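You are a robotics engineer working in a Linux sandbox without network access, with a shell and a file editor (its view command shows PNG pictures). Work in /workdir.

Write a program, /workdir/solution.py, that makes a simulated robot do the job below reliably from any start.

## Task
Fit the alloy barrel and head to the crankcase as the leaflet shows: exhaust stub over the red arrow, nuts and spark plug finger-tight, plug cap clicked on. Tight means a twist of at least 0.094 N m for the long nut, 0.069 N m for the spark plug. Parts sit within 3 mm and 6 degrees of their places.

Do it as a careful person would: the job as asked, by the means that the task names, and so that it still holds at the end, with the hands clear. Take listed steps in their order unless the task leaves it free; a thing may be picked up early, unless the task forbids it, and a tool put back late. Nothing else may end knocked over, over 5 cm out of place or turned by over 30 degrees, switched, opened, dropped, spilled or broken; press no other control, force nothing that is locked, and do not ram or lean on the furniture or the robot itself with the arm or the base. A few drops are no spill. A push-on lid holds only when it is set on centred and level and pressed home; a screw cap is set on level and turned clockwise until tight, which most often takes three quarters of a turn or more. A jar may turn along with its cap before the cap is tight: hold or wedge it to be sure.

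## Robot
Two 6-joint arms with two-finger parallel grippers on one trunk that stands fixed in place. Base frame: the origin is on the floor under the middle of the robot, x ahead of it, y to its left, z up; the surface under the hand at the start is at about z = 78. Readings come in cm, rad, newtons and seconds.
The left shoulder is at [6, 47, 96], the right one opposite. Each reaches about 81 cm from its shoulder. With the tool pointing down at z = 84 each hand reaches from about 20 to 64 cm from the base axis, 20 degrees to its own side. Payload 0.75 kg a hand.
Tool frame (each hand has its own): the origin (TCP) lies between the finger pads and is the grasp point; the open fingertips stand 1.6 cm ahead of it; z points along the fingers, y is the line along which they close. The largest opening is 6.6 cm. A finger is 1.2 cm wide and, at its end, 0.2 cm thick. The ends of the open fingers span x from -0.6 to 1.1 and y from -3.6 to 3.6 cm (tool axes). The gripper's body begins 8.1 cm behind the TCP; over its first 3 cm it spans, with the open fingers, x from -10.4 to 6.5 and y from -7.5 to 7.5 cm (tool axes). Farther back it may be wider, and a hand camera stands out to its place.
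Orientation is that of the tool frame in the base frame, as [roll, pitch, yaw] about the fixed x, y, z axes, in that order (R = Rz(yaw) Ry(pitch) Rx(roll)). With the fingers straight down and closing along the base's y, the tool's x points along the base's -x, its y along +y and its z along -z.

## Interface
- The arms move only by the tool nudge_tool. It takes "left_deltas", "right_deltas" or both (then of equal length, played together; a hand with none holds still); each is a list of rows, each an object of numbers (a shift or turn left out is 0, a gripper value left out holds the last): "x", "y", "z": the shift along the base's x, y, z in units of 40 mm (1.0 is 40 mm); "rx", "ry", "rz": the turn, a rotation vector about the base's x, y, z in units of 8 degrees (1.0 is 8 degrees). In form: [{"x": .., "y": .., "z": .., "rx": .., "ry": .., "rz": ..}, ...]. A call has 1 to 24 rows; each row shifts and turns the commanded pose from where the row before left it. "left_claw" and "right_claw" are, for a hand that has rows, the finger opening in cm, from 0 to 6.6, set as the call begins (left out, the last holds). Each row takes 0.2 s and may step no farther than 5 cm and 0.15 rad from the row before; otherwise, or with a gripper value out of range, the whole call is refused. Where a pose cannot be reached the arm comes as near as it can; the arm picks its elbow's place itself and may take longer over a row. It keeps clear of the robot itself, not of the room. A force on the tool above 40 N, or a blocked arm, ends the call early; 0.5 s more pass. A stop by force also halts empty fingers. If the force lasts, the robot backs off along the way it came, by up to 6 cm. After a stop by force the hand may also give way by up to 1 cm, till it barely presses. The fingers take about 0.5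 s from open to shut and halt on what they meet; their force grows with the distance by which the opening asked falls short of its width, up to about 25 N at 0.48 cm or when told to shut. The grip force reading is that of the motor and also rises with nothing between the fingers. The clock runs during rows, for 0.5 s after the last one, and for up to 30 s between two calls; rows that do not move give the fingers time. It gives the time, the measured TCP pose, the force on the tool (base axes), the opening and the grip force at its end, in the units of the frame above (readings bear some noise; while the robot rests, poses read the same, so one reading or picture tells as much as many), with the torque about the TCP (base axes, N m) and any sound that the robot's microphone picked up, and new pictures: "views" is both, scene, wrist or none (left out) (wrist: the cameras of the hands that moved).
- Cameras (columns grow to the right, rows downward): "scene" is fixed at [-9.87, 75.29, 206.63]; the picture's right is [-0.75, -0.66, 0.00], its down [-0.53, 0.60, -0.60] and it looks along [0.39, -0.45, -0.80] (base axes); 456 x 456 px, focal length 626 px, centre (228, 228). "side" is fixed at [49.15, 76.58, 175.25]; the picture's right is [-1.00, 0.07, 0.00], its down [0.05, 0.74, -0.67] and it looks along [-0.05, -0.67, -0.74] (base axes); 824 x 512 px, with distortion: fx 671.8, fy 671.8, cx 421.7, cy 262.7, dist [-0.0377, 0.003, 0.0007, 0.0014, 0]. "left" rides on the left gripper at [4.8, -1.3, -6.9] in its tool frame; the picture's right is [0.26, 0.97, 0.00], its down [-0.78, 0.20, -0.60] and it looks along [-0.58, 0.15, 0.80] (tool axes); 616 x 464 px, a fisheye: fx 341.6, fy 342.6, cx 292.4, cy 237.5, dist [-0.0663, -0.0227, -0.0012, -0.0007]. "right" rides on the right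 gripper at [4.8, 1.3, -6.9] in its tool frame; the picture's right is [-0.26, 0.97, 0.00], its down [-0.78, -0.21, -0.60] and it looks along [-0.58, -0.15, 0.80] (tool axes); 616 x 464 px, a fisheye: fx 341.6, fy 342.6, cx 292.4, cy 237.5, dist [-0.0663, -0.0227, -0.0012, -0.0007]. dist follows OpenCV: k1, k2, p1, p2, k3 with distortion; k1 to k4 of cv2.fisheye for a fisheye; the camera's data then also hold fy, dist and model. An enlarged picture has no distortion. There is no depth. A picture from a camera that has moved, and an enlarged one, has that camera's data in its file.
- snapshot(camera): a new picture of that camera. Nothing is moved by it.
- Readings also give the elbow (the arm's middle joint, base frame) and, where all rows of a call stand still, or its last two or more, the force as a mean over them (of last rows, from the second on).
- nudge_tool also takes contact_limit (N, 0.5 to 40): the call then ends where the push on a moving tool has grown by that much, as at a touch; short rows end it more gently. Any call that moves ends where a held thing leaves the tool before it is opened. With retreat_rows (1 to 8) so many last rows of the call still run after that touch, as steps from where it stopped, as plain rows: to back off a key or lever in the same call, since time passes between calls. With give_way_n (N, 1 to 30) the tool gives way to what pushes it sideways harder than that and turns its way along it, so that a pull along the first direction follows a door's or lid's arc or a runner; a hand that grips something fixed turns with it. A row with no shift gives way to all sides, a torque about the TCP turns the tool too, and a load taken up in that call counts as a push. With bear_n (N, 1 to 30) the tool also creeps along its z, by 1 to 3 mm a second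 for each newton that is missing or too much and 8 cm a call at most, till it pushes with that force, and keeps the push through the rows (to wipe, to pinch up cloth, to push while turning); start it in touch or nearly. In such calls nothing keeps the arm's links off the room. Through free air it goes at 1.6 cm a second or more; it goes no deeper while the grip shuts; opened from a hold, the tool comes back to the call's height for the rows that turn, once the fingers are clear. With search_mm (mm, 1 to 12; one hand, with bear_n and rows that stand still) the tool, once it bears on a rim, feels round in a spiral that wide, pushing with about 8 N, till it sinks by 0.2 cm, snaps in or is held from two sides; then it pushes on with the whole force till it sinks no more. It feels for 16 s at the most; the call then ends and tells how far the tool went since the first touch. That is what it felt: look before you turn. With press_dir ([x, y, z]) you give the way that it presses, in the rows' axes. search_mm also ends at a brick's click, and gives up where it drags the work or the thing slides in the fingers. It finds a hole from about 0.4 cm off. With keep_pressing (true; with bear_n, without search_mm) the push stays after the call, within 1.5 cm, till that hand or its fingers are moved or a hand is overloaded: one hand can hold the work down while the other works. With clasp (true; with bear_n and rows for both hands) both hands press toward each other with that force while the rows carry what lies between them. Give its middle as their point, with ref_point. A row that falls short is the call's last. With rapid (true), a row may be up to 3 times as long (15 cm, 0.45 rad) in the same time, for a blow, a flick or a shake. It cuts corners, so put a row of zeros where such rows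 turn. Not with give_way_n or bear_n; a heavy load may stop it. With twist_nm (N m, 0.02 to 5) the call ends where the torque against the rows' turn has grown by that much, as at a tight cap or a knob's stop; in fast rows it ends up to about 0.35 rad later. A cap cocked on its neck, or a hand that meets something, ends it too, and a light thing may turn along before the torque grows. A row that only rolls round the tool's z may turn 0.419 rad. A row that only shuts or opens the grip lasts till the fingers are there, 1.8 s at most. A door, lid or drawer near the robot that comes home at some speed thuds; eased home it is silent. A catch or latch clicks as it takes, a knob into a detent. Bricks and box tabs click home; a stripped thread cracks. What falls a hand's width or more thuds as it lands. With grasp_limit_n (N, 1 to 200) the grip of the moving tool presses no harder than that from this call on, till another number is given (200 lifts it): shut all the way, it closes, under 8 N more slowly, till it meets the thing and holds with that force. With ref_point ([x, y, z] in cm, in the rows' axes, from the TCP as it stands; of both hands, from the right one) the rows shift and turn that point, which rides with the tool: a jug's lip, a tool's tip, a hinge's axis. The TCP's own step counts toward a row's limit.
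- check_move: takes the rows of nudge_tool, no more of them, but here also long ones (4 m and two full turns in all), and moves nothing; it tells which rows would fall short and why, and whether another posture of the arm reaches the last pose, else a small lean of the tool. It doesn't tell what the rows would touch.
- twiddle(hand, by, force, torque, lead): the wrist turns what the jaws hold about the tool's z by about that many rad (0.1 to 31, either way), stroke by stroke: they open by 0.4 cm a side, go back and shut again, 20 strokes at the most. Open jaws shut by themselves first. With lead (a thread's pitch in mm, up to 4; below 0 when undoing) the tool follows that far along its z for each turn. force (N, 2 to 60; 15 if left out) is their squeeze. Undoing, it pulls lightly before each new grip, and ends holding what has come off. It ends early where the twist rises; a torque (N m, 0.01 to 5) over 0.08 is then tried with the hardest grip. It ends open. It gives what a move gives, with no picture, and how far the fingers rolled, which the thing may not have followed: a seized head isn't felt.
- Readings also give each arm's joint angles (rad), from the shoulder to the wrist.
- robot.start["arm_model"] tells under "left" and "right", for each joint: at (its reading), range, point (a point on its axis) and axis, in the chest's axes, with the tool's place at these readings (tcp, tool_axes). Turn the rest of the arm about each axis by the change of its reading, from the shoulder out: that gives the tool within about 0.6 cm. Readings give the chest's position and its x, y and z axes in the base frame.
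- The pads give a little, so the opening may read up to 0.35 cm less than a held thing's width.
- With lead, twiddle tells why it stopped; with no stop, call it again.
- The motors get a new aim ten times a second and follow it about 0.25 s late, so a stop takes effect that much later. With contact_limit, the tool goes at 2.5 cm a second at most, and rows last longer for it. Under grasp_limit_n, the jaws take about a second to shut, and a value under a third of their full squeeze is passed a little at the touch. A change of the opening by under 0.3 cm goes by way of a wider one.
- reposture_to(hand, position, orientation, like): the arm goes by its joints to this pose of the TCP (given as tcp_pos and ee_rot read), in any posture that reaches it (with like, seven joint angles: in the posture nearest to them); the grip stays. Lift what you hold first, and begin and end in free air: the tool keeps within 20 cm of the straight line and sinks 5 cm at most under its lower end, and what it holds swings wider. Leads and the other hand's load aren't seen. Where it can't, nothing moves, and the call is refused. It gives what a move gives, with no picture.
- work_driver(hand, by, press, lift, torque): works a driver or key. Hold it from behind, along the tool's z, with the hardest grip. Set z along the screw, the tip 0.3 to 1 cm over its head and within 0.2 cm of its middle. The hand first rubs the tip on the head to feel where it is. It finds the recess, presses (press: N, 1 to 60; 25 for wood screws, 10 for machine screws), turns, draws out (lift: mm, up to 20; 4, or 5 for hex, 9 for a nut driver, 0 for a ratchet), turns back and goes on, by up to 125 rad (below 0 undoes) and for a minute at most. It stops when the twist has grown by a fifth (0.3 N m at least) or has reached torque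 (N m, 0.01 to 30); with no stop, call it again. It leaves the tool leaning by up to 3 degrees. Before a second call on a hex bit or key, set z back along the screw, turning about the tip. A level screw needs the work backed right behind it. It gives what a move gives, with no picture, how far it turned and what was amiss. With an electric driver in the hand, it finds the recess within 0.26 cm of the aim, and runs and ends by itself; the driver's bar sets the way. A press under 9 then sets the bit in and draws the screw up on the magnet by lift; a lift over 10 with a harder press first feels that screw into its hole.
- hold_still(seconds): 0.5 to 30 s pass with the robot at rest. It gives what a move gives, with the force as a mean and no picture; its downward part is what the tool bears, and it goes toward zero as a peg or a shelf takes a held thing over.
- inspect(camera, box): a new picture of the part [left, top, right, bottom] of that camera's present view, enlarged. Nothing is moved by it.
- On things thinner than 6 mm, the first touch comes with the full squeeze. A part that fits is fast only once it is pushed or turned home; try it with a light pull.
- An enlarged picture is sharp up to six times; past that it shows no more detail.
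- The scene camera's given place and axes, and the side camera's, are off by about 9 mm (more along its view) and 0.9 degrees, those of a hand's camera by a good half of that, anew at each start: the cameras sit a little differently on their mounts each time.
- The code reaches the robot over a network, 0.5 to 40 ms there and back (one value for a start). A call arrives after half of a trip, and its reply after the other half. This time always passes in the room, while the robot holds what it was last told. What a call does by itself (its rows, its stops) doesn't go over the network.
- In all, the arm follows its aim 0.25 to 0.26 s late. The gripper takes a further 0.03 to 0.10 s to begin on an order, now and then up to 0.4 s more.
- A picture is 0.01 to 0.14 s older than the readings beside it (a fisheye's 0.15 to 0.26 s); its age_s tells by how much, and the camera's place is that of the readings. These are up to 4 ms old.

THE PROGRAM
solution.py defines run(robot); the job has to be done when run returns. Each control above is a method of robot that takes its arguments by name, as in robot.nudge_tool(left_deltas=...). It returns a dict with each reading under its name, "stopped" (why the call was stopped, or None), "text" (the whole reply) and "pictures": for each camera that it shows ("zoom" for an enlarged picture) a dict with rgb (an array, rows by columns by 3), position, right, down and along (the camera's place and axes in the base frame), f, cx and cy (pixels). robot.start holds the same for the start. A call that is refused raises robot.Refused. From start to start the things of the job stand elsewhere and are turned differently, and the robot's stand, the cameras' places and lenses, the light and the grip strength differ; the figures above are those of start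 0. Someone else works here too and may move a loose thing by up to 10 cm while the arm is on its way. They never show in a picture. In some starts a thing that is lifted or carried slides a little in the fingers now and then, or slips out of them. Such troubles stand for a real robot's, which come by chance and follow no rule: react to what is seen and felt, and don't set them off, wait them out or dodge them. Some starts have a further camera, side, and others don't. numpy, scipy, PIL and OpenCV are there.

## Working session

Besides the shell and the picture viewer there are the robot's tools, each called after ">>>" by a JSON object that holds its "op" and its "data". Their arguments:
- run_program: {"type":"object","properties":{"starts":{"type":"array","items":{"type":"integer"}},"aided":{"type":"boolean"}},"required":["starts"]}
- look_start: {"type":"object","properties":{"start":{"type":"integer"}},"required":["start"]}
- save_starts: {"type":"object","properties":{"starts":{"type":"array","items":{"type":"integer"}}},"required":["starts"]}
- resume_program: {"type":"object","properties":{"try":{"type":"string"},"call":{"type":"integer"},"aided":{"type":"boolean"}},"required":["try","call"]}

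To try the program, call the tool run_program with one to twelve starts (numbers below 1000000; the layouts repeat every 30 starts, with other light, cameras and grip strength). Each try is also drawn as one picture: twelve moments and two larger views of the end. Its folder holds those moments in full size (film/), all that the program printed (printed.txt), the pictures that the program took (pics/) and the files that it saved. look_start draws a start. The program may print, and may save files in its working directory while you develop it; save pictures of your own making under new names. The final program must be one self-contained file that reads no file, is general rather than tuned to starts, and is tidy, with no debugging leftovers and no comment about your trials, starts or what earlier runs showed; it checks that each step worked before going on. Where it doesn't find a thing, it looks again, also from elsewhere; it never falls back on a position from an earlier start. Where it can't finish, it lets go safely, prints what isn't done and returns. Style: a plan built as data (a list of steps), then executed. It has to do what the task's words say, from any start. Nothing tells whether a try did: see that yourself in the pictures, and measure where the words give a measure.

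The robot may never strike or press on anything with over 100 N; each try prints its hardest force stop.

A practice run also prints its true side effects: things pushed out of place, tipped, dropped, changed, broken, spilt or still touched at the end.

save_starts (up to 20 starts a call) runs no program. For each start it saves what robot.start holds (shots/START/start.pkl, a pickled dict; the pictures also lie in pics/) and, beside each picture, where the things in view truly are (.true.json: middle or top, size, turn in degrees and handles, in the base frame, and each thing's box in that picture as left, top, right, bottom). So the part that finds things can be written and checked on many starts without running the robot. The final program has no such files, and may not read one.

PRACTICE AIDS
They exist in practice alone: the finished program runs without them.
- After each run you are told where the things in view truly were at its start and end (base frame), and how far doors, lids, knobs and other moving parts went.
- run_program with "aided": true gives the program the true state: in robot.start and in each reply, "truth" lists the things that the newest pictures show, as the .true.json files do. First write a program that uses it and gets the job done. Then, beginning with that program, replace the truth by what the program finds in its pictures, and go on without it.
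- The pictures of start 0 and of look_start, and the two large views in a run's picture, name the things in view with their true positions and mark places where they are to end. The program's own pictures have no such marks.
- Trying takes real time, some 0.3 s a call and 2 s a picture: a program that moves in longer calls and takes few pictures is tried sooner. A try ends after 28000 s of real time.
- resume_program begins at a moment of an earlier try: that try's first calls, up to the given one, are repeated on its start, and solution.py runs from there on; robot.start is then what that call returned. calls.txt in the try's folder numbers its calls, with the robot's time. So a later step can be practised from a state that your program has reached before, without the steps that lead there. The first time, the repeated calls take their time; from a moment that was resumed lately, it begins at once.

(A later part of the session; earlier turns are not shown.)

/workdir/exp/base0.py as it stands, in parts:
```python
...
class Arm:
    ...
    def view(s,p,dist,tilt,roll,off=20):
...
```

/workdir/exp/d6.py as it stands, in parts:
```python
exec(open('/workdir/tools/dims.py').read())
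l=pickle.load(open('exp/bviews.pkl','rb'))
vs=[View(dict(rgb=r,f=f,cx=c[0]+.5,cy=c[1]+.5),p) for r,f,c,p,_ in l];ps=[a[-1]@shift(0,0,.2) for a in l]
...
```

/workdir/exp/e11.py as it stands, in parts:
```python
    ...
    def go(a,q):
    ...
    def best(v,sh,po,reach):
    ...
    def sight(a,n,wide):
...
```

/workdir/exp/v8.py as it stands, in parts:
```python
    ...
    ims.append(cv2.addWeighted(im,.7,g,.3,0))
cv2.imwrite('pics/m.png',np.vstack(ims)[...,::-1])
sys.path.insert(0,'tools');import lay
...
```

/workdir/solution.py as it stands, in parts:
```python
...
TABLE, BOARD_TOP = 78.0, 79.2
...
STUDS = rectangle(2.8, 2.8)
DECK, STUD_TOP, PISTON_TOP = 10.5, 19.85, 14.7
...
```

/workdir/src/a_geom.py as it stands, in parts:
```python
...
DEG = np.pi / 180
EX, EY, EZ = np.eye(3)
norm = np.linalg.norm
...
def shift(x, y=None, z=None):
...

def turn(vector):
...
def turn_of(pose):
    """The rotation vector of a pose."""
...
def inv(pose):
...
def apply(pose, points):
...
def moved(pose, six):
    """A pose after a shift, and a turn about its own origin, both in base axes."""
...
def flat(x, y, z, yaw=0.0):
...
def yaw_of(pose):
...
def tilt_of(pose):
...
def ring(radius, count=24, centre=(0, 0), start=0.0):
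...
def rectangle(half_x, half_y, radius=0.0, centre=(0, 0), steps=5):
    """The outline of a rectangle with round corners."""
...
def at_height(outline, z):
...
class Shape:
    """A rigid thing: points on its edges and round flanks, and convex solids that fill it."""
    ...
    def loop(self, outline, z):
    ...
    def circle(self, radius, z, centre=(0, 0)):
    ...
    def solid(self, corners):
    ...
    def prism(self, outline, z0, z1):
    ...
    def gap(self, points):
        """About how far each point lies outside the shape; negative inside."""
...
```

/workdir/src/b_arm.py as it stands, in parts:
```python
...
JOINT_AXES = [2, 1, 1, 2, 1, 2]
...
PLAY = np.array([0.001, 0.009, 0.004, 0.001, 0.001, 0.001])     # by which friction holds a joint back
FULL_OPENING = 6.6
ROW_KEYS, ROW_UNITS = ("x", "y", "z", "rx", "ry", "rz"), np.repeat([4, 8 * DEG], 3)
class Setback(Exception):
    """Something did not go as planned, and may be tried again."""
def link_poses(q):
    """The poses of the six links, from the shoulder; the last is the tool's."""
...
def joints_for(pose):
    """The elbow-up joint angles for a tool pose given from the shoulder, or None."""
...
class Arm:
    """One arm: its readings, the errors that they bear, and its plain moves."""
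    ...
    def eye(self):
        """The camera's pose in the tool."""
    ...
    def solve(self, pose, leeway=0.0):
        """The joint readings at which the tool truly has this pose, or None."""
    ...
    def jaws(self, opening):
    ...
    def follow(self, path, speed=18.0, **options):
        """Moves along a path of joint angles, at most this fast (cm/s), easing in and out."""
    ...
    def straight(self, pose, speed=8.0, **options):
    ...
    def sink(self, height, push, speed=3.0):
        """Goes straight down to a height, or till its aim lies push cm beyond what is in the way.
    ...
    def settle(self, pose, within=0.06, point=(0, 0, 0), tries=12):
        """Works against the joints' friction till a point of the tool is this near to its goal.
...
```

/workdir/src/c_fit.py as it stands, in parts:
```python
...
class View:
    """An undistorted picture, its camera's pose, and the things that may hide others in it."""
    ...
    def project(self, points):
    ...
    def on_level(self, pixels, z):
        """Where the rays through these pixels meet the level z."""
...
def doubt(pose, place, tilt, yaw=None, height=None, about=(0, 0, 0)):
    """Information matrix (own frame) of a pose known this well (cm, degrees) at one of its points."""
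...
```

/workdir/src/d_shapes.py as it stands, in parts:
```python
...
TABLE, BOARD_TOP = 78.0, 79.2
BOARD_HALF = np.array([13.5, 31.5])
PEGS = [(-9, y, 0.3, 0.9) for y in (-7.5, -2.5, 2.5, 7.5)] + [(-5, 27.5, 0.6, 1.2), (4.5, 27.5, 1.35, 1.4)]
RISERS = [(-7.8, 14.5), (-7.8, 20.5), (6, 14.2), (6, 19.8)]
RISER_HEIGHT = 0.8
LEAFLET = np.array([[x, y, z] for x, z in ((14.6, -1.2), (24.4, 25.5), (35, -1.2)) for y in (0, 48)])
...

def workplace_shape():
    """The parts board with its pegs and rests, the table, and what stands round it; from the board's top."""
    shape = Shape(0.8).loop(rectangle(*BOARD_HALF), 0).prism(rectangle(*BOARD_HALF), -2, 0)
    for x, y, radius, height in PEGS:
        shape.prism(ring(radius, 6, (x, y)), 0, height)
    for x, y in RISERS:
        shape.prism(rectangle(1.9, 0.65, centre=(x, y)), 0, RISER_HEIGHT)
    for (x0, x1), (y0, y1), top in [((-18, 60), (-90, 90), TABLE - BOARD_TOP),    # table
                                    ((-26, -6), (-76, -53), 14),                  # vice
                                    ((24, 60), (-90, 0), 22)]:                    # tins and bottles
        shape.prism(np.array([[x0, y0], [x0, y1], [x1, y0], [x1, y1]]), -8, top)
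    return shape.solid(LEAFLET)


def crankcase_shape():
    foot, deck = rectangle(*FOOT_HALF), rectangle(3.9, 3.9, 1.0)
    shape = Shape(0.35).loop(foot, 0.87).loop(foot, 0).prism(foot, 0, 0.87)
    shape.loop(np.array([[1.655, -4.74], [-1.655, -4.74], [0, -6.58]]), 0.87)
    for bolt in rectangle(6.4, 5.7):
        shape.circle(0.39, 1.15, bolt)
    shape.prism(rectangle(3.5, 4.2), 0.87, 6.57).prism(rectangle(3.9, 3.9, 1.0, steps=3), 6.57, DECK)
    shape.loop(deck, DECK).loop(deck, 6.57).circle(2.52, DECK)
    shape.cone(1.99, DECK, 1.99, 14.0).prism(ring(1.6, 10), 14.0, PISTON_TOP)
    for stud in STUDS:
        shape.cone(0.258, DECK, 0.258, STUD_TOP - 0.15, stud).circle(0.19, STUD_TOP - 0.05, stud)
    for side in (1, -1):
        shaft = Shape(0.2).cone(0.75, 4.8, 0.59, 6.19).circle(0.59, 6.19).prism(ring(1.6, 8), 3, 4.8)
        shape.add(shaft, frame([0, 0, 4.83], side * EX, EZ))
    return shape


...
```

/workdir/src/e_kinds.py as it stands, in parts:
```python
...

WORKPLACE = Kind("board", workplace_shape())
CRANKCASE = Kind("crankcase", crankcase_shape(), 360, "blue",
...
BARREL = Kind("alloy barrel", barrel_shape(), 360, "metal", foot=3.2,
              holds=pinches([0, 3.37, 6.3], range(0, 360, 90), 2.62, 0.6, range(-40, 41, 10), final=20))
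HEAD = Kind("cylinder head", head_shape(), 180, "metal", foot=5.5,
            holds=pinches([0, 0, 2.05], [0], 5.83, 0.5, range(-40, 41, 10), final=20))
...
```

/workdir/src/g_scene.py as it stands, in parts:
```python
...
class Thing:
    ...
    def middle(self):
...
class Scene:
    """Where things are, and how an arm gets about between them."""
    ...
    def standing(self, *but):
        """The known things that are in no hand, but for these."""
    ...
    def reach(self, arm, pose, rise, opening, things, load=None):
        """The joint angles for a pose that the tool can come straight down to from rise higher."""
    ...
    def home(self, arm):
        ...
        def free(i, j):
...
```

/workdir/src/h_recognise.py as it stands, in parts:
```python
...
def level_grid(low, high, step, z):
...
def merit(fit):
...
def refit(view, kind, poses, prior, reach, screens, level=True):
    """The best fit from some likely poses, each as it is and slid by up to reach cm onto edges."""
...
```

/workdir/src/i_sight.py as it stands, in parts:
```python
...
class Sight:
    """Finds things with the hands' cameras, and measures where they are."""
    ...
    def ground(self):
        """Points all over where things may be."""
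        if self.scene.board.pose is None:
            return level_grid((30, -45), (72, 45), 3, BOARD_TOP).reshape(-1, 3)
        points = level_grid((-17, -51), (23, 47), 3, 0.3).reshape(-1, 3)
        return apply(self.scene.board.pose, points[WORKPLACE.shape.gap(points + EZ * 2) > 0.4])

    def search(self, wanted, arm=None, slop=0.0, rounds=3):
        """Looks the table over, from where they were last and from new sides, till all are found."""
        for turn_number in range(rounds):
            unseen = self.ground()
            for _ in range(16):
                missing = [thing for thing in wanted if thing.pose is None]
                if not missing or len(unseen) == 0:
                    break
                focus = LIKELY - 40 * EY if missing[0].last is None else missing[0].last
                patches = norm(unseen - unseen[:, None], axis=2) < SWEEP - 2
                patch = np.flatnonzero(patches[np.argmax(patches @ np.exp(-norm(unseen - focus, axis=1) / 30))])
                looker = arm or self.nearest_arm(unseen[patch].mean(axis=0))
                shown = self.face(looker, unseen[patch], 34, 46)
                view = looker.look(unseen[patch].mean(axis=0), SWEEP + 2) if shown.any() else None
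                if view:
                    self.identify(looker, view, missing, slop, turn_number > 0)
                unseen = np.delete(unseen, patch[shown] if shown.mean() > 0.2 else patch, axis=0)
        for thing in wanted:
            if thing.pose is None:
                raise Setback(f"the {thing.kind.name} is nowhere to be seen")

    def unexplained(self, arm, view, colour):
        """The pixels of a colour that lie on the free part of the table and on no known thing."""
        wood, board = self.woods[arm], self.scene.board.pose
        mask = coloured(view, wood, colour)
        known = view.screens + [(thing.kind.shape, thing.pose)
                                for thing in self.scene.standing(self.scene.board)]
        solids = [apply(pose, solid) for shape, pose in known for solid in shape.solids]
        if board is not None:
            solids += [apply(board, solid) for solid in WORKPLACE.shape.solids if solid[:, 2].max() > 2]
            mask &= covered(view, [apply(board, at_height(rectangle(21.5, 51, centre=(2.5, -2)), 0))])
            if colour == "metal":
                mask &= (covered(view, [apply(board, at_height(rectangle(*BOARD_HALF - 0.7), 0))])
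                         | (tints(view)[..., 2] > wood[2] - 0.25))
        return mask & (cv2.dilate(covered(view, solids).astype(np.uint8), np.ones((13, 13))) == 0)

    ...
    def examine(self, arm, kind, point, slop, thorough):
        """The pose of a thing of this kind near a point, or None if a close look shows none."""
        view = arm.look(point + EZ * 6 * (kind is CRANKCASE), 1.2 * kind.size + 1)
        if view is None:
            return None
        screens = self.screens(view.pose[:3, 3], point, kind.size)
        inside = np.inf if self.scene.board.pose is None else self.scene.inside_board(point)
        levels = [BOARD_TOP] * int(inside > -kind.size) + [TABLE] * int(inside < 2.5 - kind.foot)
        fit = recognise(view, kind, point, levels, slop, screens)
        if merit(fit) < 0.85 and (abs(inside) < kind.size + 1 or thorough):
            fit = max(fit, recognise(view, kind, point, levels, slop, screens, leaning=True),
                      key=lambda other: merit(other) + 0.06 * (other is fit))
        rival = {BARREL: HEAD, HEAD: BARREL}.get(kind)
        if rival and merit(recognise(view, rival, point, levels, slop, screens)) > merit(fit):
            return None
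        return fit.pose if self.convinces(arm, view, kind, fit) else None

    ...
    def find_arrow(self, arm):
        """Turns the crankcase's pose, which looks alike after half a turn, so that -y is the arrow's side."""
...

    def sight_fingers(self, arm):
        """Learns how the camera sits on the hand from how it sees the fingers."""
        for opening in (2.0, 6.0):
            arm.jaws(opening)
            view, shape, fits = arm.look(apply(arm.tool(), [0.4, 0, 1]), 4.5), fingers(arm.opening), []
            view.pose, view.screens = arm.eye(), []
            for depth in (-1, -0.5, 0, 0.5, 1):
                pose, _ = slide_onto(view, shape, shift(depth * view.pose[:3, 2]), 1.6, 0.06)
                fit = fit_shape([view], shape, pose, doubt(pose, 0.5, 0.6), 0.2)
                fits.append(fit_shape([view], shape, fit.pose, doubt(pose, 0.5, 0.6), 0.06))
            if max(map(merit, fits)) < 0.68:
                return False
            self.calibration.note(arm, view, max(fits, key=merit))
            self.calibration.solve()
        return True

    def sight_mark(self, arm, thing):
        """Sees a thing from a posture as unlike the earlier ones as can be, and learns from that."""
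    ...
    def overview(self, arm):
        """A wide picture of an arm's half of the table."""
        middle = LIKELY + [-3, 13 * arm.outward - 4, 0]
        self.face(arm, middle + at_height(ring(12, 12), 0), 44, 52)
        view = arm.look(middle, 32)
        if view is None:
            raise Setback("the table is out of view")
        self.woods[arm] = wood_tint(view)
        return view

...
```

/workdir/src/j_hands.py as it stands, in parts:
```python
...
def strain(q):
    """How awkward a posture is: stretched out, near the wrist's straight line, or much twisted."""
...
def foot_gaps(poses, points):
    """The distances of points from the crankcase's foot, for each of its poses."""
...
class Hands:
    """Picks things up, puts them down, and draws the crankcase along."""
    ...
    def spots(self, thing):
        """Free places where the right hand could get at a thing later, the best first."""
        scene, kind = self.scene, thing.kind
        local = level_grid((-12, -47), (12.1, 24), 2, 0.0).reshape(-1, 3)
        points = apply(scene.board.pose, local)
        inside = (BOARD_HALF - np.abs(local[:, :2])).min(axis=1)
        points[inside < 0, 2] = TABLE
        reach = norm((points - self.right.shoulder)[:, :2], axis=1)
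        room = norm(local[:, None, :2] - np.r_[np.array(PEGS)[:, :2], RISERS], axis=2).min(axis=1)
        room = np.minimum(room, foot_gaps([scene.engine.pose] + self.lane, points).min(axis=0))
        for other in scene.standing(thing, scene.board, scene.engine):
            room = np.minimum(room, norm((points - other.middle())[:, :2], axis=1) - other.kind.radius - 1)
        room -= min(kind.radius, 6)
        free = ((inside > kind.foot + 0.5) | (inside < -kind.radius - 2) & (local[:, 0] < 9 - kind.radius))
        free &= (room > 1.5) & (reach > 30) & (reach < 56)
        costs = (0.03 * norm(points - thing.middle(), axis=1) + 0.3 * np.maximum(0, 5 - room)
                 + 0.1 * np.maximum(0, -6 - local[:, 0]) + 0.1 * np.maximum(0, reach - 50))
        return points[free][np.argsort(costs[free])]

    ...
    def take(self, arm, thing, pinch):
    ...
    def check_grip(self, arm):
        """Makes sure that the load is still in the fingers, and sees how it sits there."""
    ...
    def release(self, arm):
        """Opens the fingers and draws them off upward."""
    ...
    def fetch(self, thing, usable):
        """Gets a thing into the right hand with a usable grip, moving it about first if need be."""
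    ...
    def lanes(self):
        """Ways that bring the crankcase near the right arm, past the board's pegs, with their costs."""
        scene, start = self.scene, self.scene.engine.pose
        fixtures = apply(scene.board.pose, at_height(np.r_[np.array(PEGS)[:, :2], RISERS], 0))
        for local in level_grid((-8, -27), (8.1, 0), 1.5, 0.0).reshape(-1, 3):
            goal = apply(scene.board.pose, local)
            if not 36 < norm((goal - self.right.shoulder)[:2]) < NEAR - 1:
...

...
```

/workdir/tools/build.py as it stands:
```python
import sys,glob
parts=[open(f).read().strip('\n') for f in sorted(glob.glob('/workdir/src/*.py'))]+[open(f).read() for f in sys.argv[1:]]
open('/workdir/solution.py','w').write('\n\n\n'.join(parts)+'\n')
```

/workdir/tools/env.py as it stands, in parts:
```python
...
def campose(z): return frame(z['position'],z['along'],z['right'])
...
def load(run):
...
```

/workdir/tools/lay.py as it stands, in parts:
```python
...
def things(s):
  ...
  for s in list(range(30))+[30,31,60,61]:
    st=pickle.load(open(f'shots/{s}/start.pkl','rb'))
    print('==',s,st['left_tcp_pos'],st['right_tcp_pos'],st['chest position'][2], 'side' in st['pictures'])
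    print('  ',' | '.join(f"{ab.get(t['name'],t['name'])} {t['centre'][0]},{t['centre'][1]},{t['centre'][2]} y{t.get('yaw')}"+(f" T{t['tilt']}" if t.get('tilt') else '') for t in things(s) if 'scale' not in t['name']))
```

```bash
cd /workdir; sed -i 's/        self.held = self.grip = None .*/        self.held = self.pinch = None     # the thing in the fingers, and how it was taken\n        self.grip = None                  # its pose in the tool/' src/b_arm.py
cat > src/k_job.py <<'E'
# ---------------------------------------------------------------- fitting the parts

# A part's place: the kind of thing that it goes on and its pose there; how far above that the two
# first meet, and at what height in the part; how far above it the fingers let go.
Seat = collections.namedtuple("Seat", "kind base pose entry mouth release")


class Job:
    def __init__(self, robot):
        self.robot = robot
        self.right, self.left = Arm(robot, "right"), Arm(robot, "left")
        self.scene = Scene([self.right, self.left])
        self.sight = Sight(self.scene)
        self.hands = Hands(self.scene, self.sight)

    def calibrate(self):
        for arm in self.scene.arms:
            arm.follow([np.r_[arm.q[0], self.scene.home(arm)[1:5], arm.q[5]]])
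        self.sight.calibrate()

    def survey(self):
        self.sight.search(self.scene.parts)
        self.scene.surveyed = True

    def draw_near(self):
        self.hands.draw_near()
        self.right.jaws(FULL_OPENING)
        self.sight.calibration.marks.clear()
        self.sight.find_arrow(self.right)
        for _ in range(5):
            self.sight.sight_mark(self.right, self.scene.engine)

    def base_of(self, seat):
        return next(thing for thing in [self.scene.engine] + self.scene.parts if thing.kind is seat.base)

    def part_for(self, seat):
        """The part meant for a seat; of several alike, the nearest that is still free."""
        parts = [thing for thing in self.scene.parts if thing.kind is seat.kind]
        if not any(thing.seat is seat for thing in parts):
            min((thing for thing in parts if thing.seat is None), key=lambda thing: np.inf if thing.pose is None
                else norm(thing.middle() - self.right.shoulder)).seat = seat
        return next(thing for thing in parts if thing.seat is seat)

    def way_in(self, seat, grip, pinch):
        """Of the turns at which a part fits its seat, the one that suits a grip best; None if none does."""
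        scene, ways = self.scene, []
        place = self.base_of(seat).pose @ seat.pose
        for yaw in np.arange(0, 6.2, seat.kind.period if seat.kind.radius > 2 else np.pi / 6):
            tool = place @ flat(0, 0, seat.release + 0.2, yaw) @ inv(grip)
            q = scene.reach(self.right, tool, seat.entry - seat.release + CLEAR, pinch.width + 0.6,
                            scene.standing(self.part_for(seat)))
            if q is not None and pinch.final:
                ways.append((strain(q), yaw))
        return turn(EZ * min(ways)[1]) if ways else None

    def insert(self, seat):
        """Lines the part in the right hand up with its seat, and lowers it till it is on."""
        arm, base = self.right, self.base_of(seat)
        way = self.way_in(seat, arm.grip, arm.pinch)

        def aim(lift):
            return base.pose @ seat.pose @ shift(0, 0, lift) @ way @ inv(arm.grip)

        self.scene.go(arm, arm.solve(aim(seat.entry + CLEAR), 0.05))
        for attempt in range(4):
            self.hands.check_grip(arm)
            _, fit = self.sight.refit(arm, base, [base.pose], doubt(base.pose, 0.2, 0.3), 0.5)
            if fit:
                base.pose = fit.pose
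            arm.straight(aim(seat.entry + 0.5), 5.0)
            arm.settle(aim(seat.entry + 0.4), 0.04, apply(arm.grip, EZ * seat.mouth), 20)
            if arm.sink(aim(max(seat.entry - 1.0, seat.release))[2, 3], 0.5, 2.0) < 0.5:
                return arm.sink(aim(seat.release)[2, 3], 1.0)
            arm.straight(aim(seat.entry + 1.5))
        raise Setback(f"the {seat.kind.name} does not go on")

    def slide_on(self, seat):
        self.hands.fetch(self.part_for(seat), lambda grip, pinch: self.way_in(seat, grip, pinch) is not None)
        self.insert(seat)
        self.hands.release(self.right)


STUD_END = 20.1
PLAN = [
    ("learn the errors of the arms", Job.calibrate),
    ("find the parts", Job.survey),
    ("draw the crankcase within reach", Job.draw_near),
    ("fit the base gasket", Job.slide_on, Seat(BASE_GASKET, CRANKCASE, shift(0, 0, DECK), STUD_END - DECK, 0, 5.8)),
    ("fit the barrel", Job.slide_on, Seat(BARREL, CRANKCASE, shift(0, 0, 9.22), STUD_END - 10.6, 1.38, 0)),
    ("fit the head gasket", Job.slide_on, Seat(HEAD_GASKET, CRANKCASE, shift(0, 0, 17.22), STUD_END - 17.22, 0, 0.8)),
    ("fit the head", Job.slide_on, Seat(HEAD, CRANKCASE, shift(0, 0, 17.32), STUD_END - 17.32, 0, 0)),
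    *[("screw on a long nut", Job.slide_on, Seat(NUT, CRANKCASE, shift(*stud, 18.47), STUD_END - 18.47, 0, 1.0))
      for stud in STUDS[[0, 2, 1, 3]]],
    ("screw in the spark plug", Job.slide_on, Seat(PLUG, HEAD, shift(0, 0, 0.584), 1.2, 0, 0.8)),
    ("click the plug cap on", Job.slide_on, Seat(CAP, PLUG, shift(0, 0, 3.2), 3.15, 0, 0)),
]
E
cat > tools/fake.py <<'E'
exec(open('/workdir/tools/env.py').read())
sys.path.insert(0,'/workdir/tools');from lay import things
from scipy.spatial.transform import Rotation as Rot
class Fake:
    def __init__(s,n):
        s.start=pickle.load(open(f'/workdir/shots/{n}/start.pkl','rb'));s.r={k:v for k,v in s.start.items() if k not in('pictures',)};s.r['stopped']=None;s.n=0;s.t=0
    def nudge_tool(s,**k):
        h='left' if 'left_deltas' in k else 'right';a=s.arms[h];T=a.__dict__.setdefault('T',link_poses(a.q)[-1]);s.n+=1
        for row in k[h+'_deltas']:
            d=np.array([row[x] for x in ROW_KEYS])*ROW_UNITS;assert norm(d[:3])<5 and norm(d[3:])<.15,d;T=moved(T,d);s.t+=.2
        a.T=T;q=joints_for(T);s.t+=.5
        s.r[h+'_joint angles']=np.insert(q*np.where(np.equal(JOINT_AXES,2),-a.outward,1),2,0);s.r[h+'_tcp_pos']=T[:3,3]+a.shoulder;s.r[h+'_ee_rot']=Rot.from_matrix(T[:3,:3]).as_euler('xyz')
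        if h+'_claw' in k: s.r[h+'_gripper_width']=k[h+'_claw'] or s.w
        return dict(s.r)
PLAY[:]=0
def truepose(t,kind,B=None):
    c=np.array(t['centre']);yaw=t['yaw']*DEG;tilt=t.get('tilt') or 0
    if tilt>70: return flat(*c[:2],78 if c[2]<79.4 else 79.2,yaw)@kind.rests[1]
    P=flat(*c[:2],t['foot_top_z'][0],yaw)
    if kind is BARREL: P=P@shift(0,.65,0)
    if tilt: m=apply(P,kind.middle);m[2]=c[2];P=shift(m)@turn(EY*tilt*DEG)@turn(EZ*yaw)@shift(-kind.middle)
    return P
def make(n,verbose=True):
    robot=Fake(n);job=Job(robot);robot.arms={a.side:a for a in job.scene.arms};sc=job.scene
    for t in things(n):
        if 'board' in t['name']: sc.board.pose=flat(*t['centre'][:2],BOARD_TOP,(t['yaw']+90)*DEG)
        th=next((x for x in [sc.engine]+sc.parts if x.kind.name==t['name'] and x.pose is None),None)
        if th: th.pose=truepose(t,th.kind)
    for a in sc.arms: a.follow([np.r_[a.q[0],sc.home(a)[1:5],a.q[5]]])
    sc.surveyed=True
    return robot,job
Sight.measure=Sight.measure_grip=lambda *a,**k:True
Sight.refit=lambda *a,**k:(None,None)
Sight.find_arrow=Sight.sight_mark=lambda *a,**k:None
LOG=[]
_pick,_rel=Hands.pick,Hands.release
def pick(s,arm,thing,pinch):
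    arm.robot.w=pinch.width;T=thing.pose@pinch.pose;LOG.append(f'{arm.side[0].upper()}:{thing.kind.name.split()[-1][:6]}({thing.middle()[0]:.0f},{thing.middle()[1]:.0f})L{180-tilt_of(T)/DEG:.0f}');_pick(s,arm,thing,pinch)
def rel(s,arm):
    th=arm.held;_rel(s,arm);m=th.middle();LOG[-1]+='!' if m[2]>89.5 and th.kind is not CRANKCASE else f'>({m[0]:.0f},{m[1]:.0f})'+('_' if tilt_of(th.pose)>1 else '')
Hands.pick,Hands.release=pick,rel
if __name__=='__main__':
  for n in map(int,sys.argv[1:]):
    robot,job=make(n);LOG.clear();t0=time.time()
    try:
        for name,f,*a in PLAN[2:]: f(job,*a)
        res='ok'
    except Setback as e: res=f'FAIL {name}: {e}'
    print(n,res,f'cpu {time.time()-t0:.0f} calls {robot.n} t {robot.t:.0f}',' '.join(LOG),flush=True)
E
export OMP_NUM_THREADS=1 OPENBLAS_NUM_THREADS=1; timeout 500 python3 tools/fake.py 0 1 2
```

```text
0 FAIL draw the crankcase within reach: neither hand can get at the cylinder head cpu 34 calls 15 t 24 R:barrel(59,-28)L0>(54,-54)
1 FAIL draw the crankcase within reach: neither hand can get at the cylinder head cpu 2 calls 15 t 24 R:barrel(55,-21)L0>(49,-48)
2 ok cpu 11 calls 220 t 384 R:barrel(56,-27)L0>(44,-49) R:crankc(56,-11)L30>(53,-20) R:crankc(53,-20)L30>(47,-26) R:gasket(36,12)L20! R:barrel(44,-49)L0! R:gasket(50,11)L40>(48,-45) R:gasket(48,-45)L0! R:head(32,-23)L0! R:nut(29,-0)L0! R:nut(45,-9)L0! L:nut(50,20)L15>(40,-7) R:nut(40,-7)L0! L:nut(54,28)L15>(40,-7) R:nut(40,-7)L0! L:plug(40,28)L15>(40,-7) R:plug(40,-7)L0! L:cap(34,28)L15>(40,-7) R:cap(40,-7)L0!
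```

```bash
cd /workdir; cat > exp/t1.py <<'E'
exec(open('/workdir/tools/env.py').read())
sys.path.insert(0,'/workdir/tools');from lay import things
ims=[]
for s in range(30):
    st=pickle.load(open(f'shots/{s}/start.pkl','rb'));best=None
    b=[t for t in things(s) if 'board' in t['name']][0];B=flat(*b['centre'][:2],79.2,(b['yaw']+90)*DEG)
    G=apply(B,level_grid((-25,-80),(35,-20),.2,-1.2))
    for c in ('side','scene'):
        if c not in st['pictures']: continue
        z=st['pictures'][c];v=View(z,campose(z));im=cv2.remap(v.rgb,v.project(G).astype(np.float32),None,cv2.INTER_CUBIC)
        if best is None or (im.sum(2)>0).mean()>(best.sum(2)>0).mean()+.1: best=im
    im=best
    for k in range(25,300,50): im[k,::4]=255
    for k in range(0,300,50): im[::4,k]=255
    cv2.putText(im,str(s),(10,30),0,1,(255,255,0),2);ims.append(cv2.resize(im,(250,250),interpolation=cv2.INTER_AREA))
cv2.imwrite('pics/m.png',np.vstack([np.hstack(ims[i:i+6]) for i in range(0,30,6)])[...,::-1])
E
python3 exp/t1.py
```

```text
(no output)
```

View /workdir/pics/m.png

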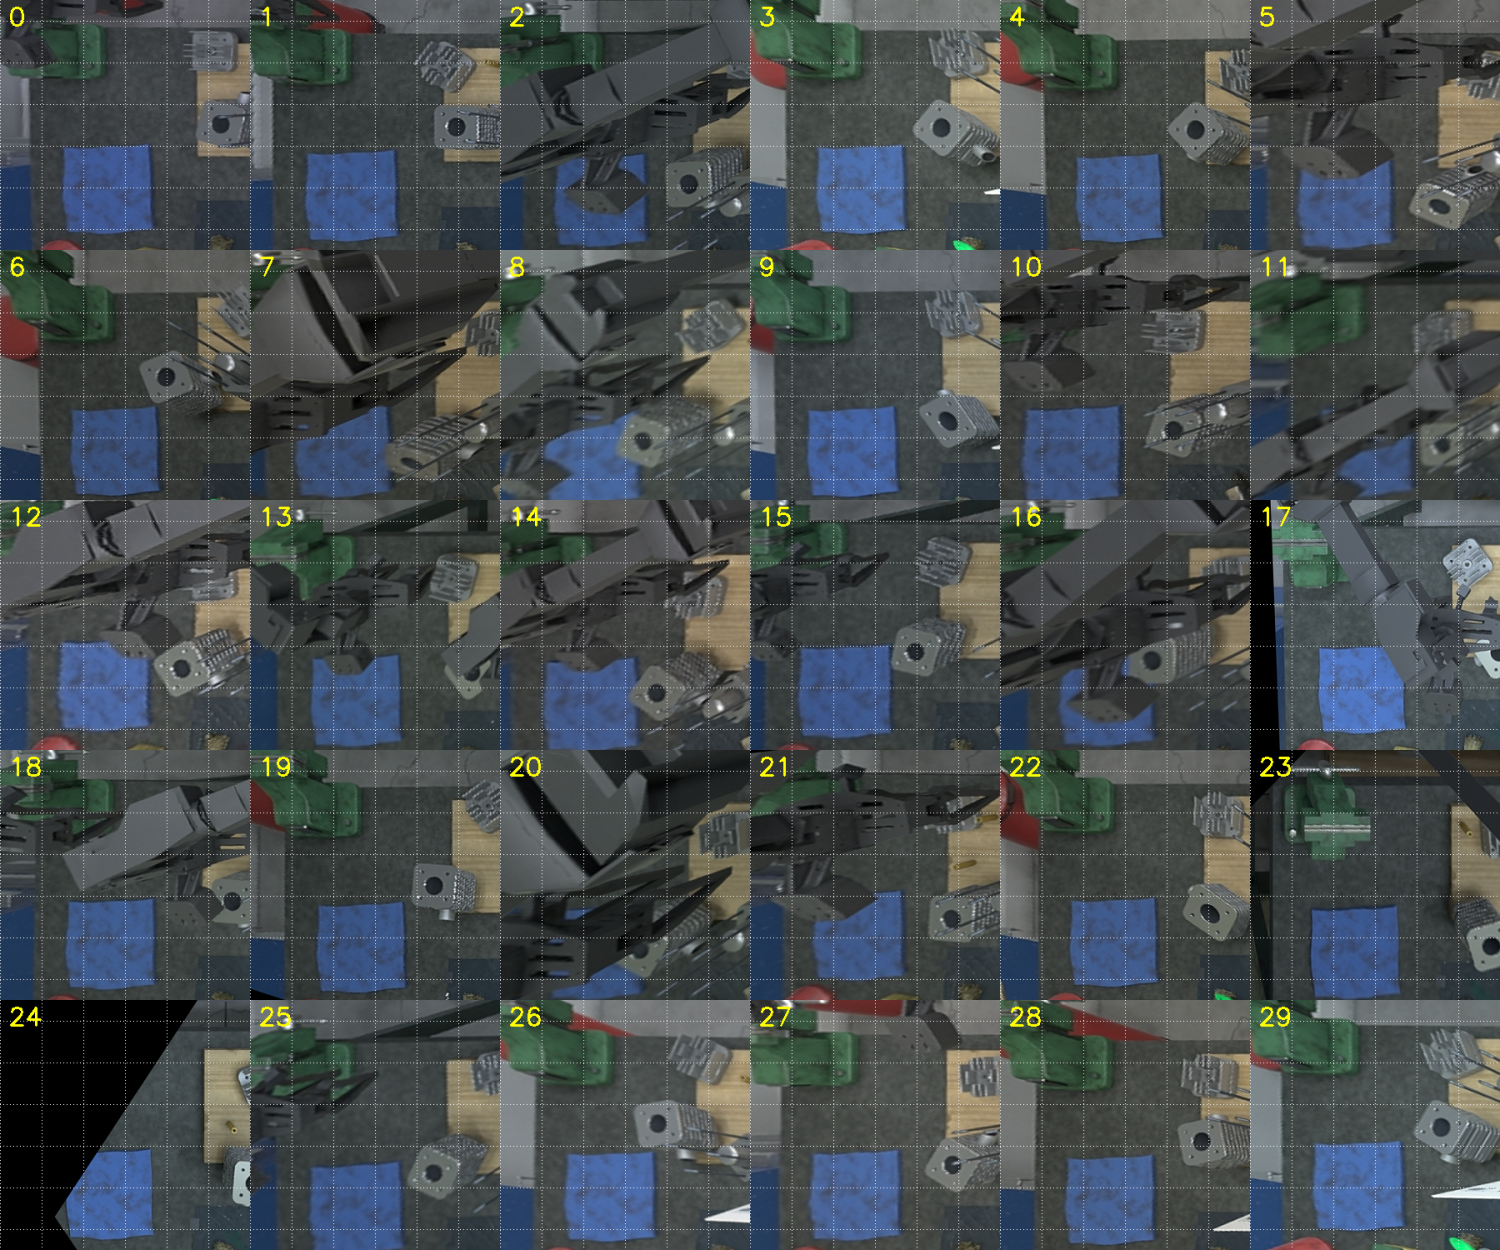

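```bash
cd /workdir; python3 - <<'E'
p='/workdir/src/d_shapes.py';s=open(p).read()
a=s.index('def workplace_shape');b=s.index('def crankcase_shape')
s=s[:a]+'''def fixtures_shape():
    """What stands on and round the parts board, from the middle of the board's top."""
    shape = Shape(1.0)
    for x, y, radius, height in PEGS:
        shape.prism(ring(radius, 6, (x, y)), 0, height)
    for centre in RISERS:
        shape.prism(rectangle(1.9, 0.65, centre=centre), 0, RISER_HEIGHT)
    for xs, ys, top in [((-28, -3), (-73, -53), 13),      # vice
                        ((11, 32), (-65, -42), -0.6),     # rag
                        ((24, 60), (-73, 0), 22)]:        # tins and bottles
        shape.prism(np.array(list(itertools.product(xs, ys))), -2, top)
    return shape.solid(LEAFLET)


def workplace_shape():
    board, table = rectangle(*BOARD_HALF), rectangle(39, 82, centre=(21, 9))
    return fixtures_shape().loop(board, 0).prism(board, -2, 0).prism(table, -8, TABLE - BOARD_TOP)


'''+s[b:]
open(p,'w').write(s)
p='/workdir/src/e_kinds.py';s=open(p).read()
s=s.replace('WORKPLACE = Kind','FIXTURES = fixtures_shape()\nWORKPLACE = Kind')
open(p,'w').write(s)
p='/workdir/src/j_hands.py';s=open(p).read()
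a=s.index('        local = level_grid((-12, -47)');b=s.index('        return points[free]')
s=s[:a]+'''        local = level_grid((-12, -63), (12.1, 24), 1.5, 0.0).reshape(-1, 3)
        inside = (BOARD_HALF - np.abs(local[:, :2])).min(axis=1)
        local[inside < 0, 2] = TABLE - BOARD_TOP
        points = apply(scene.board.pose, local)
        reach = norm((points - self.right.shoulder)[:, :2], axis=1)
        room = foot_gaps([scene.engine.pose] + self.lane, points).min(axis=0)
        for other in scene.standing(thing, scene.board, scene.engine):
            outline = apply(other.pose, other.kind.skin)[:, :2]
            room = np.minimum(room, norm(points[:, None, :2] - outline, axis=2).min(axis=1))
        room -= min(kind.radius, 6)
        free = (((inside > kind.foot + 0.5) | (inside < -kind.radius - 1.5)) & (room > 1.5)
                & (FIXTURES.gap(local) > kind.foot + 1) & (reach > 30) & (reach < 56))
        costs = (0.03 * norm(points - thing.middle(), axis=1) + 0.3 * np.maximum(0, 5 - room)
                 + 0.1 * np.maximum(0, -6 - local[:, 0]) + 0.1 * np.maximum(0, reach - 52))
        if kind in (BARREL, HEAD):
            costs += 0.15 * (local[:, 1] - local[:, 0])
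'''+s[b:]
s=s.replace("fixtures = apply(scene.board.pose, at_height(np.r_[np.array(PEGS)[:, :2], RISERS], 0))","fixtures = apply(scene.board.pose, np.concatenate(FIXTURES.solids[:len(PEGS + RISERS)]))")
open(p,'w').write(s)
p='/workdir/src/i_sight.py';s=open(p).read()
s=s.replace("for solid in WORKPLACE.shape.solids if solid[:, 2].max() > 2]","for solid in FIXTURES.solids if solid[:, 2].max() > 2]")
s=s.replace("rectangle(21.5, 51, centre=(2.5, -2))","rectangle(21.5, 60, centre=(2.5, -11))").replace("level_grid((-17, -51), (23, 47), 3, 0.3)","level_grid((-17, -69), (23, 47), 3, 0.3)")
open(p,'w').write(s)
E
export OMP_NUM_THREADS=1 OPENBLAS_NUM_THREADS=1; (timeout 550 python3 tools/fake.py $(seq 0 14) > /tmp/a.txt & timeout 550 python3 tools/fake.py $(seq 15 29) >/tmp/b.txt; wait); cat /tmp/a.txt /tmp/b.txt | sed 's/R:head([0-9,-]*)L[0-9]*!.*L:plug/.../' | cut -c1-330
```

```text
0 FAIL fit the head gasket: neither hand can get at the copper head gasket cpu 93 calls 86 t 139 R:barrel(59,-28)L10>(56,-73) R:head(42,-37)L0>(57,-56) R:crankc(59,-11)L30>(56,-20) R:crankc(56,-20)L30>(52,-29) R:crankc(52,-29)L30>(49,-32) R:gasket(46,6)L20! R:barrel(56,-72)L10!
1 FAIL draw the crankcase within reach: the crankshaft's end cannot be reached cpu 9 calls 69 t 113 R:barrel(55,-21)L0>(55,-64) R:head(40,-30)L0>(52,-46) R:crankc(56,-4)L30>(56,-8) R:nut(40,-20)L0>(52,-35) R:crankc(56,-8)L30>(53,-12) R:crankc(53,-12)L30>(51,-14)
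2 ok cpu 12 calls 224 t 398 R:barrel(56,-27)L0>(50,-69) R:crankc(56,-11)L30>(53,-20) R:crankc(53,-20)L30>(47,-26) R:gasket(36,12)L20! R:barrel(50,-69)L0! R:gasket(50,11)L40>(49,-45) R:gasket(48,-45)L0! ...(40,28)L15>(38,-6) R:plug(38,-6)L0! L:cap(34,28)L15>(38,-6) R:cap(38,-6)L0!
3 FAIL fit the base gasket: neither hand can get at the base gasket cpu 9 calls 67 t 113 R:barrel(60,-19)L10>(55,-59) R:head(39,-24)L0>(52,-41) R:nut(56,-6)L30>(55,-31) R:crankc(54,4)L40>(51,-5) R:crankc(51,-5)L30>(50,-15) R:crankc(50,-15)L30>(43,-20)
4 FAIL draw the crankcase within reach: the crankshaft's end cannot be reached cpu 8 calls 65 t 99 R:barrel(58,-20)L0>(55,-59) R:head(42,-16)L0>(52,-41) R:nut(43,-7)L0>(40,-7) R:crankc(56,0)L30>(56,-4) R:crankc(56,-4)L30>(56,-6) R:crankc(56,-6)L30>(54,-8)
5 ok cpu 13 calls 223 t 400 R:barrel(61,-31)L11>(50,-74) R:head(36,-29)L0>(47,-56) R:crankc(49,-11)L30>(49,-21) R:crankc(49,-21)L30>(47,-25) R:gasket(36,6)L10! R:barrel(50,-74)L0! R:gasket(50,6)L30>(47,-10) R:gasket(47,-10)L0! ...(54,22)L15>(38,-7) R:plug(38,-6)L0! R:cap(28,6)L0!
6 FAIL fit the base gasket: neither hand can get at the base gasket cpu 6 calls 56 t 94 R:barrel(58,-26)L0>(54,-60) R:head(38,-17)L0>(51,-42) R:crankc(59,-7)L28>(59,-14) R:crankc(59,-15)L30>(50,-19) R:crankc(50,-19)L30>(44,-21)
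15 FAIL draw the crankcase within reach: the crankshaft's end cannot be reached cpu 4 calls 37 t 59 R:barrel(62,-39)L0>(58,-67) R:head(44,-40)L0>(57,-51) R:nut(61,-22)L15>(46,-47)
16 FAIL fit the base gasket: neither hand can get at the base gasket cpu 10 calls 78 t 127 R:barrel(56,-26)L0>(55,-62) R:head(41,-19)L0>(52,-44) R:nut(43,-10)L0>(55,-33) R:nut(55,-8)L15>(43,-36) R:crankc(54,1)L30>(54,-9) R:crankc(54,-9)L30>(48,-16) R:crankc(48,-16)L30>(44,-21)
17 ok cpu 13 calls 248 t 442 R:barrel(53,-25)L0>(50,-69) R:head(34,-33)L0>(47,-51) R:crankc(49,-6)L30>(48,-16) R:crankc(48,-16)L30>(44,-21) R:gasket(36,12)L20! R:barrel(50,-69)L0! R:gasket(50,11)L40>(48,-66) R:gasket(48,-66)L0! ...(31,21)L15>(38,-6) R:plug(38,-6)L0! L:cap(51,30)L15>(38,-6) R:cap(38,-6)L0!
18 ok cpu 12 calls 217 t 381 R:barrel(51,-22)L0>(50,-69) R:crankc(49,-6)L30>(49,-16) R:crankc(49,-16)L30>(48,-26) R:crankc(48,-26)L30>(48,-28) R:gasket(36,12)L20! R:barrel(50,-69)L0! R:gasket(50,11)L40>(45,-12) R:gasket(46,-12)L0! ...(45,23)L15>(38,-6) R:plug(38,-6)L0! R:cap(28,-5)L0!
19 FAIL fit the base gasket: neither hand can get at the base gasket cpu 121 calls 67 t 110 R:barrel(58,-30)L0>(55,-64) R:head(38,-22)L0>(52,-46) R:nut(58,-11)L15>(56,-35) R:crankc(54,-1)L30>(51,-10) R:crankc(51,-10)L30>(47,-20) R:crankc(47,-20)L30>(46,-23)
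20 FAIL fit the base gasket: neither hand can get at the base gasket cpu 9 calls 67 t 107 R:barrel(61,-29)L0>(55,-64) R:head(42,-21)L0>(52,-46) R:nut(44,-11)L0>(43,-37) R:crankc(54,-1)L30>(54,-11) R:crankc(54,-11)L30>(49,-19) R:crankc(49,-19)L30>(46,-24)
21 FAIL fit the base gasket: neither hand can get at the base gasket cpu 8 calls 80 t 128 R:barrel(61,-15)L20>(55,-59) R:head(40,-24)L0>(52,-41) R:nut(41,-16)L0>(55,-30) R:nut(52,-21)L0>(42,-35) R:crankc(54,4)L40>(51,-5) R:crankc(51,-5)L30>(50,-15) R:crankc(50,-15)L30>(43,-20)
22 FAIL screw on a long nut: neither hand can get at the long nut cpu 4 calls 115 t 206 R:crankc(48,-16)L30>(45,-23) R:gasket(36,6)L10! R:barrel(59,-34)L21>(50,-74) R:barrel(50,-74)L0! R:gasket(50,6)L30>(41,-7) R:gasket(41,-6)L0! R:head(36,-38)L0! R:nut(30,-6)L0! R:nut(28,4)L0!
23 FAIL fit the base gasket: neither hand can get at the base gasket cpu 37 calls 67 t 108 R:barrel(60,-24)L0>(55,-59) R:head(42,-16)L0>(52,-41) R:nut(40,-25)L0>(42,-35) R:crankc(54,4)L40>(51,-5) R:crankc(51,-5)L30>(50,-15) R:crankc(50,-15)L30>(43,-20)
24 FAIL draw the crankcase within reach: the crankshaft's end cannot be reached cpu 10 calls 46 t 75 R:barrel(57,-39)L0>(50,-79) R:head(38,-34)L0>(47,-61) R:crankc(60,-21)L24>(56,-24) R:crankc(54,-24)L30>(52,-26)
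25 FAIL fit the head gasket: neither hand can get at the copper head gasket cpu 7 calls 99 t 168 R:barrel(62,-36)L0>(56,-72) R:head(43,-29)L0>(57,-56) R:nut(56,-21)L15>(48,-48) R:crankc(59,-11)L30>(56,-20) R:crankc(56,-20)L30>(52,-29) R:crankc(52,-29)L30>(49,-32) R:gasket(46,6)L20! R:barrel(56,-72)L0!
26 FAIL draw the crankcase within reach: the crankshaft's end cannot be reached cpu 7 calls 48 t 77 R:barrel(56,-26)L0>(56,-60) R:head(38,-26)L0>(52,-42) R:nut(43,-14)L0>(52,-32) R:crankc(64,-3)L35>(56,-10)
27 FAIL fit the base gasket: neither hand can get at the base gasket cpu 5 calls 56 t 95 R:barrel(66,-20)L20>(59,-64) R:head(47,-21)L0>(57,-46) R:crankc(59,-1)L40>(59,-11) R:crankc(59,-11)L30>(53,-18) R:crankc(53,-18)L30>(47,-25)
28 ok cpu 13 calls 240 t 430 R:barrel(58,-36)L0>(54,-76) R:nut(42,-24)L0>(52,-44) R:crankc(54,-16)L30>(51,-25) R:crankc(51,-25)L30>(49,-30) R:gasket(41,2)L0! R:barrel(54,-76)L0! R:gasket(55,1)L30>(49,-12) R:gasket(49,-12)L0! ...(56,16)L30>(43,-10) R:plug(43,-10)L0! L:cap(49,20)L15>(43,-6) R:cap(43,-6)L0!
29 ok cpu 14 calls 248 t 442 R:barrel(55,-28)L0>(50,-69) R:head(35,-34)L0>(47,-51) R:crankc(49,-6)L30>(46,-15) R:crankc(46,-15)L30>(44,-21) R:gasket(36,12)L20! R:barrel(50,-69)L0! L:gasket(50,11)L10>(41,-6) R:gasket(41,-6)L0! ...(38,24)L15>(38,-6) R:plug(38,-6)L0! L:cap(54,28)L15>(38,-6) R:cap(38,-6)L0!Traceback (most recent call last):
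  File "/workdir/tools/fake.py", line 46, in <module>
    for name,f,*a in PLAN[2:]: f(job,*a)
                               ~^^^^^^^^
  File "/workdir/src/k_job.py", line 26, in draw_near
    self.hands.draw_near()
    ~~~~~~~~~~~~~~~~~~~~^^
  File "/workdir/src/j_hands.py", line 288, in draw_near
    in_the_way = self.plan_lane()
  File "/workdir/src/j_hands.py", line 238, in plan_lane
    if gap.min() < min(gap[0] - 0.3, 1.5 + 0.25 * thing.kind.height) or gap[2:].min() <= 0]
                                                                        ~~~~~~~~~~~^^
    return umr_minimum(a, axis, None, out, keepdims, initial, where)
ValueError: zero-size array to reduction operation minimum which has no identity
```

```bash
cd /workdir; sed -i 's/ or gap\[2:\].min() <= 0\]/ or gap[-1] <= 0]/' src/j_hands.py
cat > exp/dev.py <<'E'
import pickle,os,time,glob,traceback
np.set_printoptions(suppress=True,linewidth=200,precision=2)
class Proxy:
    def __init__(s,r): s.r=r;s.n=0;s.start=r.start;s.Refused=r.Refused;s.truth=r.start.get('truth',[]);s.t=r.start['t']
    def __getattr__(s,k):
        def f(**a):
            s.n+=1;o=getattr(s.r,k)(**a);s.t=o.get('t',s.t)
            if o.get('truth') and k=='inspect': s.truth=o['truth']
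            tx=[l for l in o['text'].split('\n') if l and not l.startswith(('left_','right_','t:','chest','truth'))] if k not in('inspect','snapshot') else []
            if o.get('stopped') or k not in('nudge_tool','inspect','snapshot') or any('sound' in l.lower() or 'heard' in l.lower() for l in tx): log(' ',k,{x:y for x,y in a.items() if 'deltas' not in x},'|'.join(tx)[:400])
            return o
        return f
def log(*a): print(f'[{P.n} {P.t:.0f}s]',*a)
def pp(kind,T): return f'{apply(T,kind.middle)} y{yaw_of(T)/DEG:.1f} t{tilt_of(T)/DEG:.1f}'
def tru(kind,T):
    c=[t for t in P.truth if t['name']==kind.name]
    if not c: return ''
    t=min(c,key=lambda t:norm(t['centre']-apply(T,kind.middle)));return f"| true {t['centre']} y{t.get('yaw')} t{t.get('tilt')} z{t.get('foot_top_z')}"
def keep(view,items,tag,**more):
    img=view.rgb.copy()
    for sh,po in items:
        for p in view.outline(sh,po)[1]: cv2.circle(img,tuple(np.round(p*16).astype(int)),16,(255,0,255),-1,cv2.LINE_AA,4)
    cv2.putText(img,f'{P.n} {tag}',(5,22),0,.7,(255,255,0),2);cv2.imwrite(f'o_{P.n:04d}.jpg',img[...,::-1])
    VIEWS.append(dict(n=P.n,jpg=cv2.imencode('.jpg',view.rgb,[cv2.IMWRITE_JPEG_QUALITY,97,cv2.IMWRITE_JPEG_SAMPLING_FACTOR,cv2.IMWRITE_JPEG_SAMPLING_FACTOR_444])[1],f=view.f,cx=view.centre[0]+.5,cy=view.centre[1]+.5,pose=view.pose,tag=tag,fit=[po for _,po in items],truth=P.truth,**more))
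VIEWS=[];LAST={}
def patch(cls,name):
    old=getattr(cls,name)
    def deco(f): setattr(cls,name,lambda *a,**k:f(old,*a,**k))
    return deco
_refit=refit
def refit(*a,**k):
    LAST['fit']=_refit(*a,**k);return LAST['fit']
@patch(Sight,'refit')
def _(old,s,arm,thing,poses,*a,**k):
    v,f=old(s,arm,thing,poses,*a,**k)
    if v is None: log('   refit',thing.kind.name,'out of view');return v,f
    g=LAST['fit'];held=arm.held is thing;K=thing.kind;R=arm.tool()[:3,:3] if held else np.eye(3)
    keep(v,[(K.shape,g.pose)],f'{K.name} {merit(g):.2f}',kind=K.name,tool=arm.tool(),w=arm.opening,held=held,start=poses[0])
    log('   grip' if held else '   refit',arm.side[0],K.name,f'm{merit(g):.2f} n{g.count}','' if f else 'BAD','d',(apply(g.pose,K.middle)-apply(poses[0],K.middle))@R,(turn_of(g.pose@inv(poses[0]))@R/DEG).round(1),pp(K,g.pose),tru(K,g.pose),f'w{arm.opening}' if held else '')
    return v,f
@patch(Sight,'convinces')
def _(old,s,arm,v,K,g):
    r=old(s,arm,v,K,g);keep(v,[(K.shape,g.pose)],f'? {K.name} {merit(g):.2f} {r}',kind=K.name,tool=arm.tool(),w=arm.opening,wood=s.woods[arm]);log('   examine',arm.side[0],K.name,f'm{merit(g):.2f} n{g.count}',r,pp(K,g.pose),tru(K,g.pose));return r
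@patch(Sight,'identify')
def _(old,s,arm,v,missing,*a):
    keep(v,[],'sweep',tool=arm.tool(),w=arm.opening,wood=s.woods[arm],board=s.scene.board.pose);log('  sweep',arm.side[0],v.on_level(v.size/2,79.2)[0],[t.kind.name for t in missing]);return old(s,arm,v,missing,*a)
@patch(Hands,'pick')
def _(old,s,arm,thing,pinch):
    ck();log(' PICK',arm.side,thing.kind.name,pp(thing.kind,thing.pose),f'lean {180-tilt_of(thing.pose@pinch.pose)/DEG:.0f} final {pinch.final}');old(s,arm,thing,pinch);log('   closed',arm.opening,'of',round(pinch.width,2))
@patch(Hands,'release')
def _(old,s,arm,*a):
    log(' RELEASE',arm.held.kind.name,pp(arm.held.kind,arm.tool()@arm.grip),'w',arm.opening,'F',arm.force);return old(s,arm,*a)
@patch(Arm,'settle')
def _(old,s,pose,within=.06,point=(0,0,0),*a,**k):
    n=P.n;r=old(s,pose,within,point,*a,**k);log('   settle',r,P.n-n,apply(s.tool(),point)-apply(pose,point),(turn_of(s.tool()@inv(pose))/DEG).round(1));return r
@patch(Arm,'sink')
def _(old,s,*a,**k):
    T=s.tool();r=old(s,*a,**k);log('   sink left',round(r,2),'moved',(s.tool()-T)[:3,3],(turn_of(s.tool()@inv(T))/DEG).round(1),'F',s.force);return r
@patch(Job,'insert')
def _(old,s,seat,*a):
    ck();log(' INSERT',seat.kind.name);return old(s,seat,*a)
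@patch(Sight,'sight_fingers')
def _(old,s,arm):
    r=old(s,arm);log('   fingers',arm.side,r,arm.errors[9:12],arm.errors[12:]/DEG);return r
def _ids(): return {**{k.name:k for k in PARTS+[CRANKCASE,WORKPLACE]},'robot':P,**{f'seat{i}':s[2] for i,s in enumerate(PLAN) if len(s)>2}}
def ck():
    I={id(v):k for k,v in _ids().items()}
    class Pk(pickle.Pickler):
        def persistent_id(s,o): return I.get(id(o)) or ('cls:'+o.__name__ if isinstance(o,type) and globals().get(o.__name__) is o else None)
    with open(f'ck_{P.n:04d}.pkl','wb') as f: Pk(f).dump((LAST['job'],LAST['step'],P.n))
def begin(robot):
    global P
    P=Proxy(robot)
    if robot.start['t']>0:
        I=_ids()
        class Un(pickle.Unpickler):
            def persistent_load(s,k): return globals()[k[4:]] if k.startswith('cls:') else I[k]
        job,step,P.n=Un(open(open('/workdir/resume.txt').read().strip(),'rb')).load()
        for a in job.scene.arms:
            q=a.q
            if 'left_tcp_pos' in robot.start: a.take(robot.start);log('resumed',a.side,(a.q-q)*1000)
    else: job,step=Job(P),0
    LAST.update(job=job,step=step);return job,step
def end(): pickle.dump(VIEWS,open('views.pkl','wb'));log('cpu',round(time.process_time()))
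def steps(job,first,last):
    for i in range(first,last):
        name,f,*a=PLAN[i];LAST['step']=i;ck();log('STEP',i,name)
        for attempt in range(2):
            try: f(job,*a);break
            except Setback as e: log('SETBACK',e)
        else: return False
        if i==0: log([(a.errors[:6]/DEG).round(1) for a in job.scene.arms],pp(WORKPLACE,job.scene.board.pose))
    LAST['step']=last;ck();return True
E
cat > exp/r1.py <<'E'
def run(robot):
    job,step=begin(robot)
    try: steps(job,step,7)
    except Exception: log(traceback.format_exc())
    end()
E
python3 tools/build.py exp/dev.py exp/r1.py; python3 -c "import solution"
```

```text
(no output)
```

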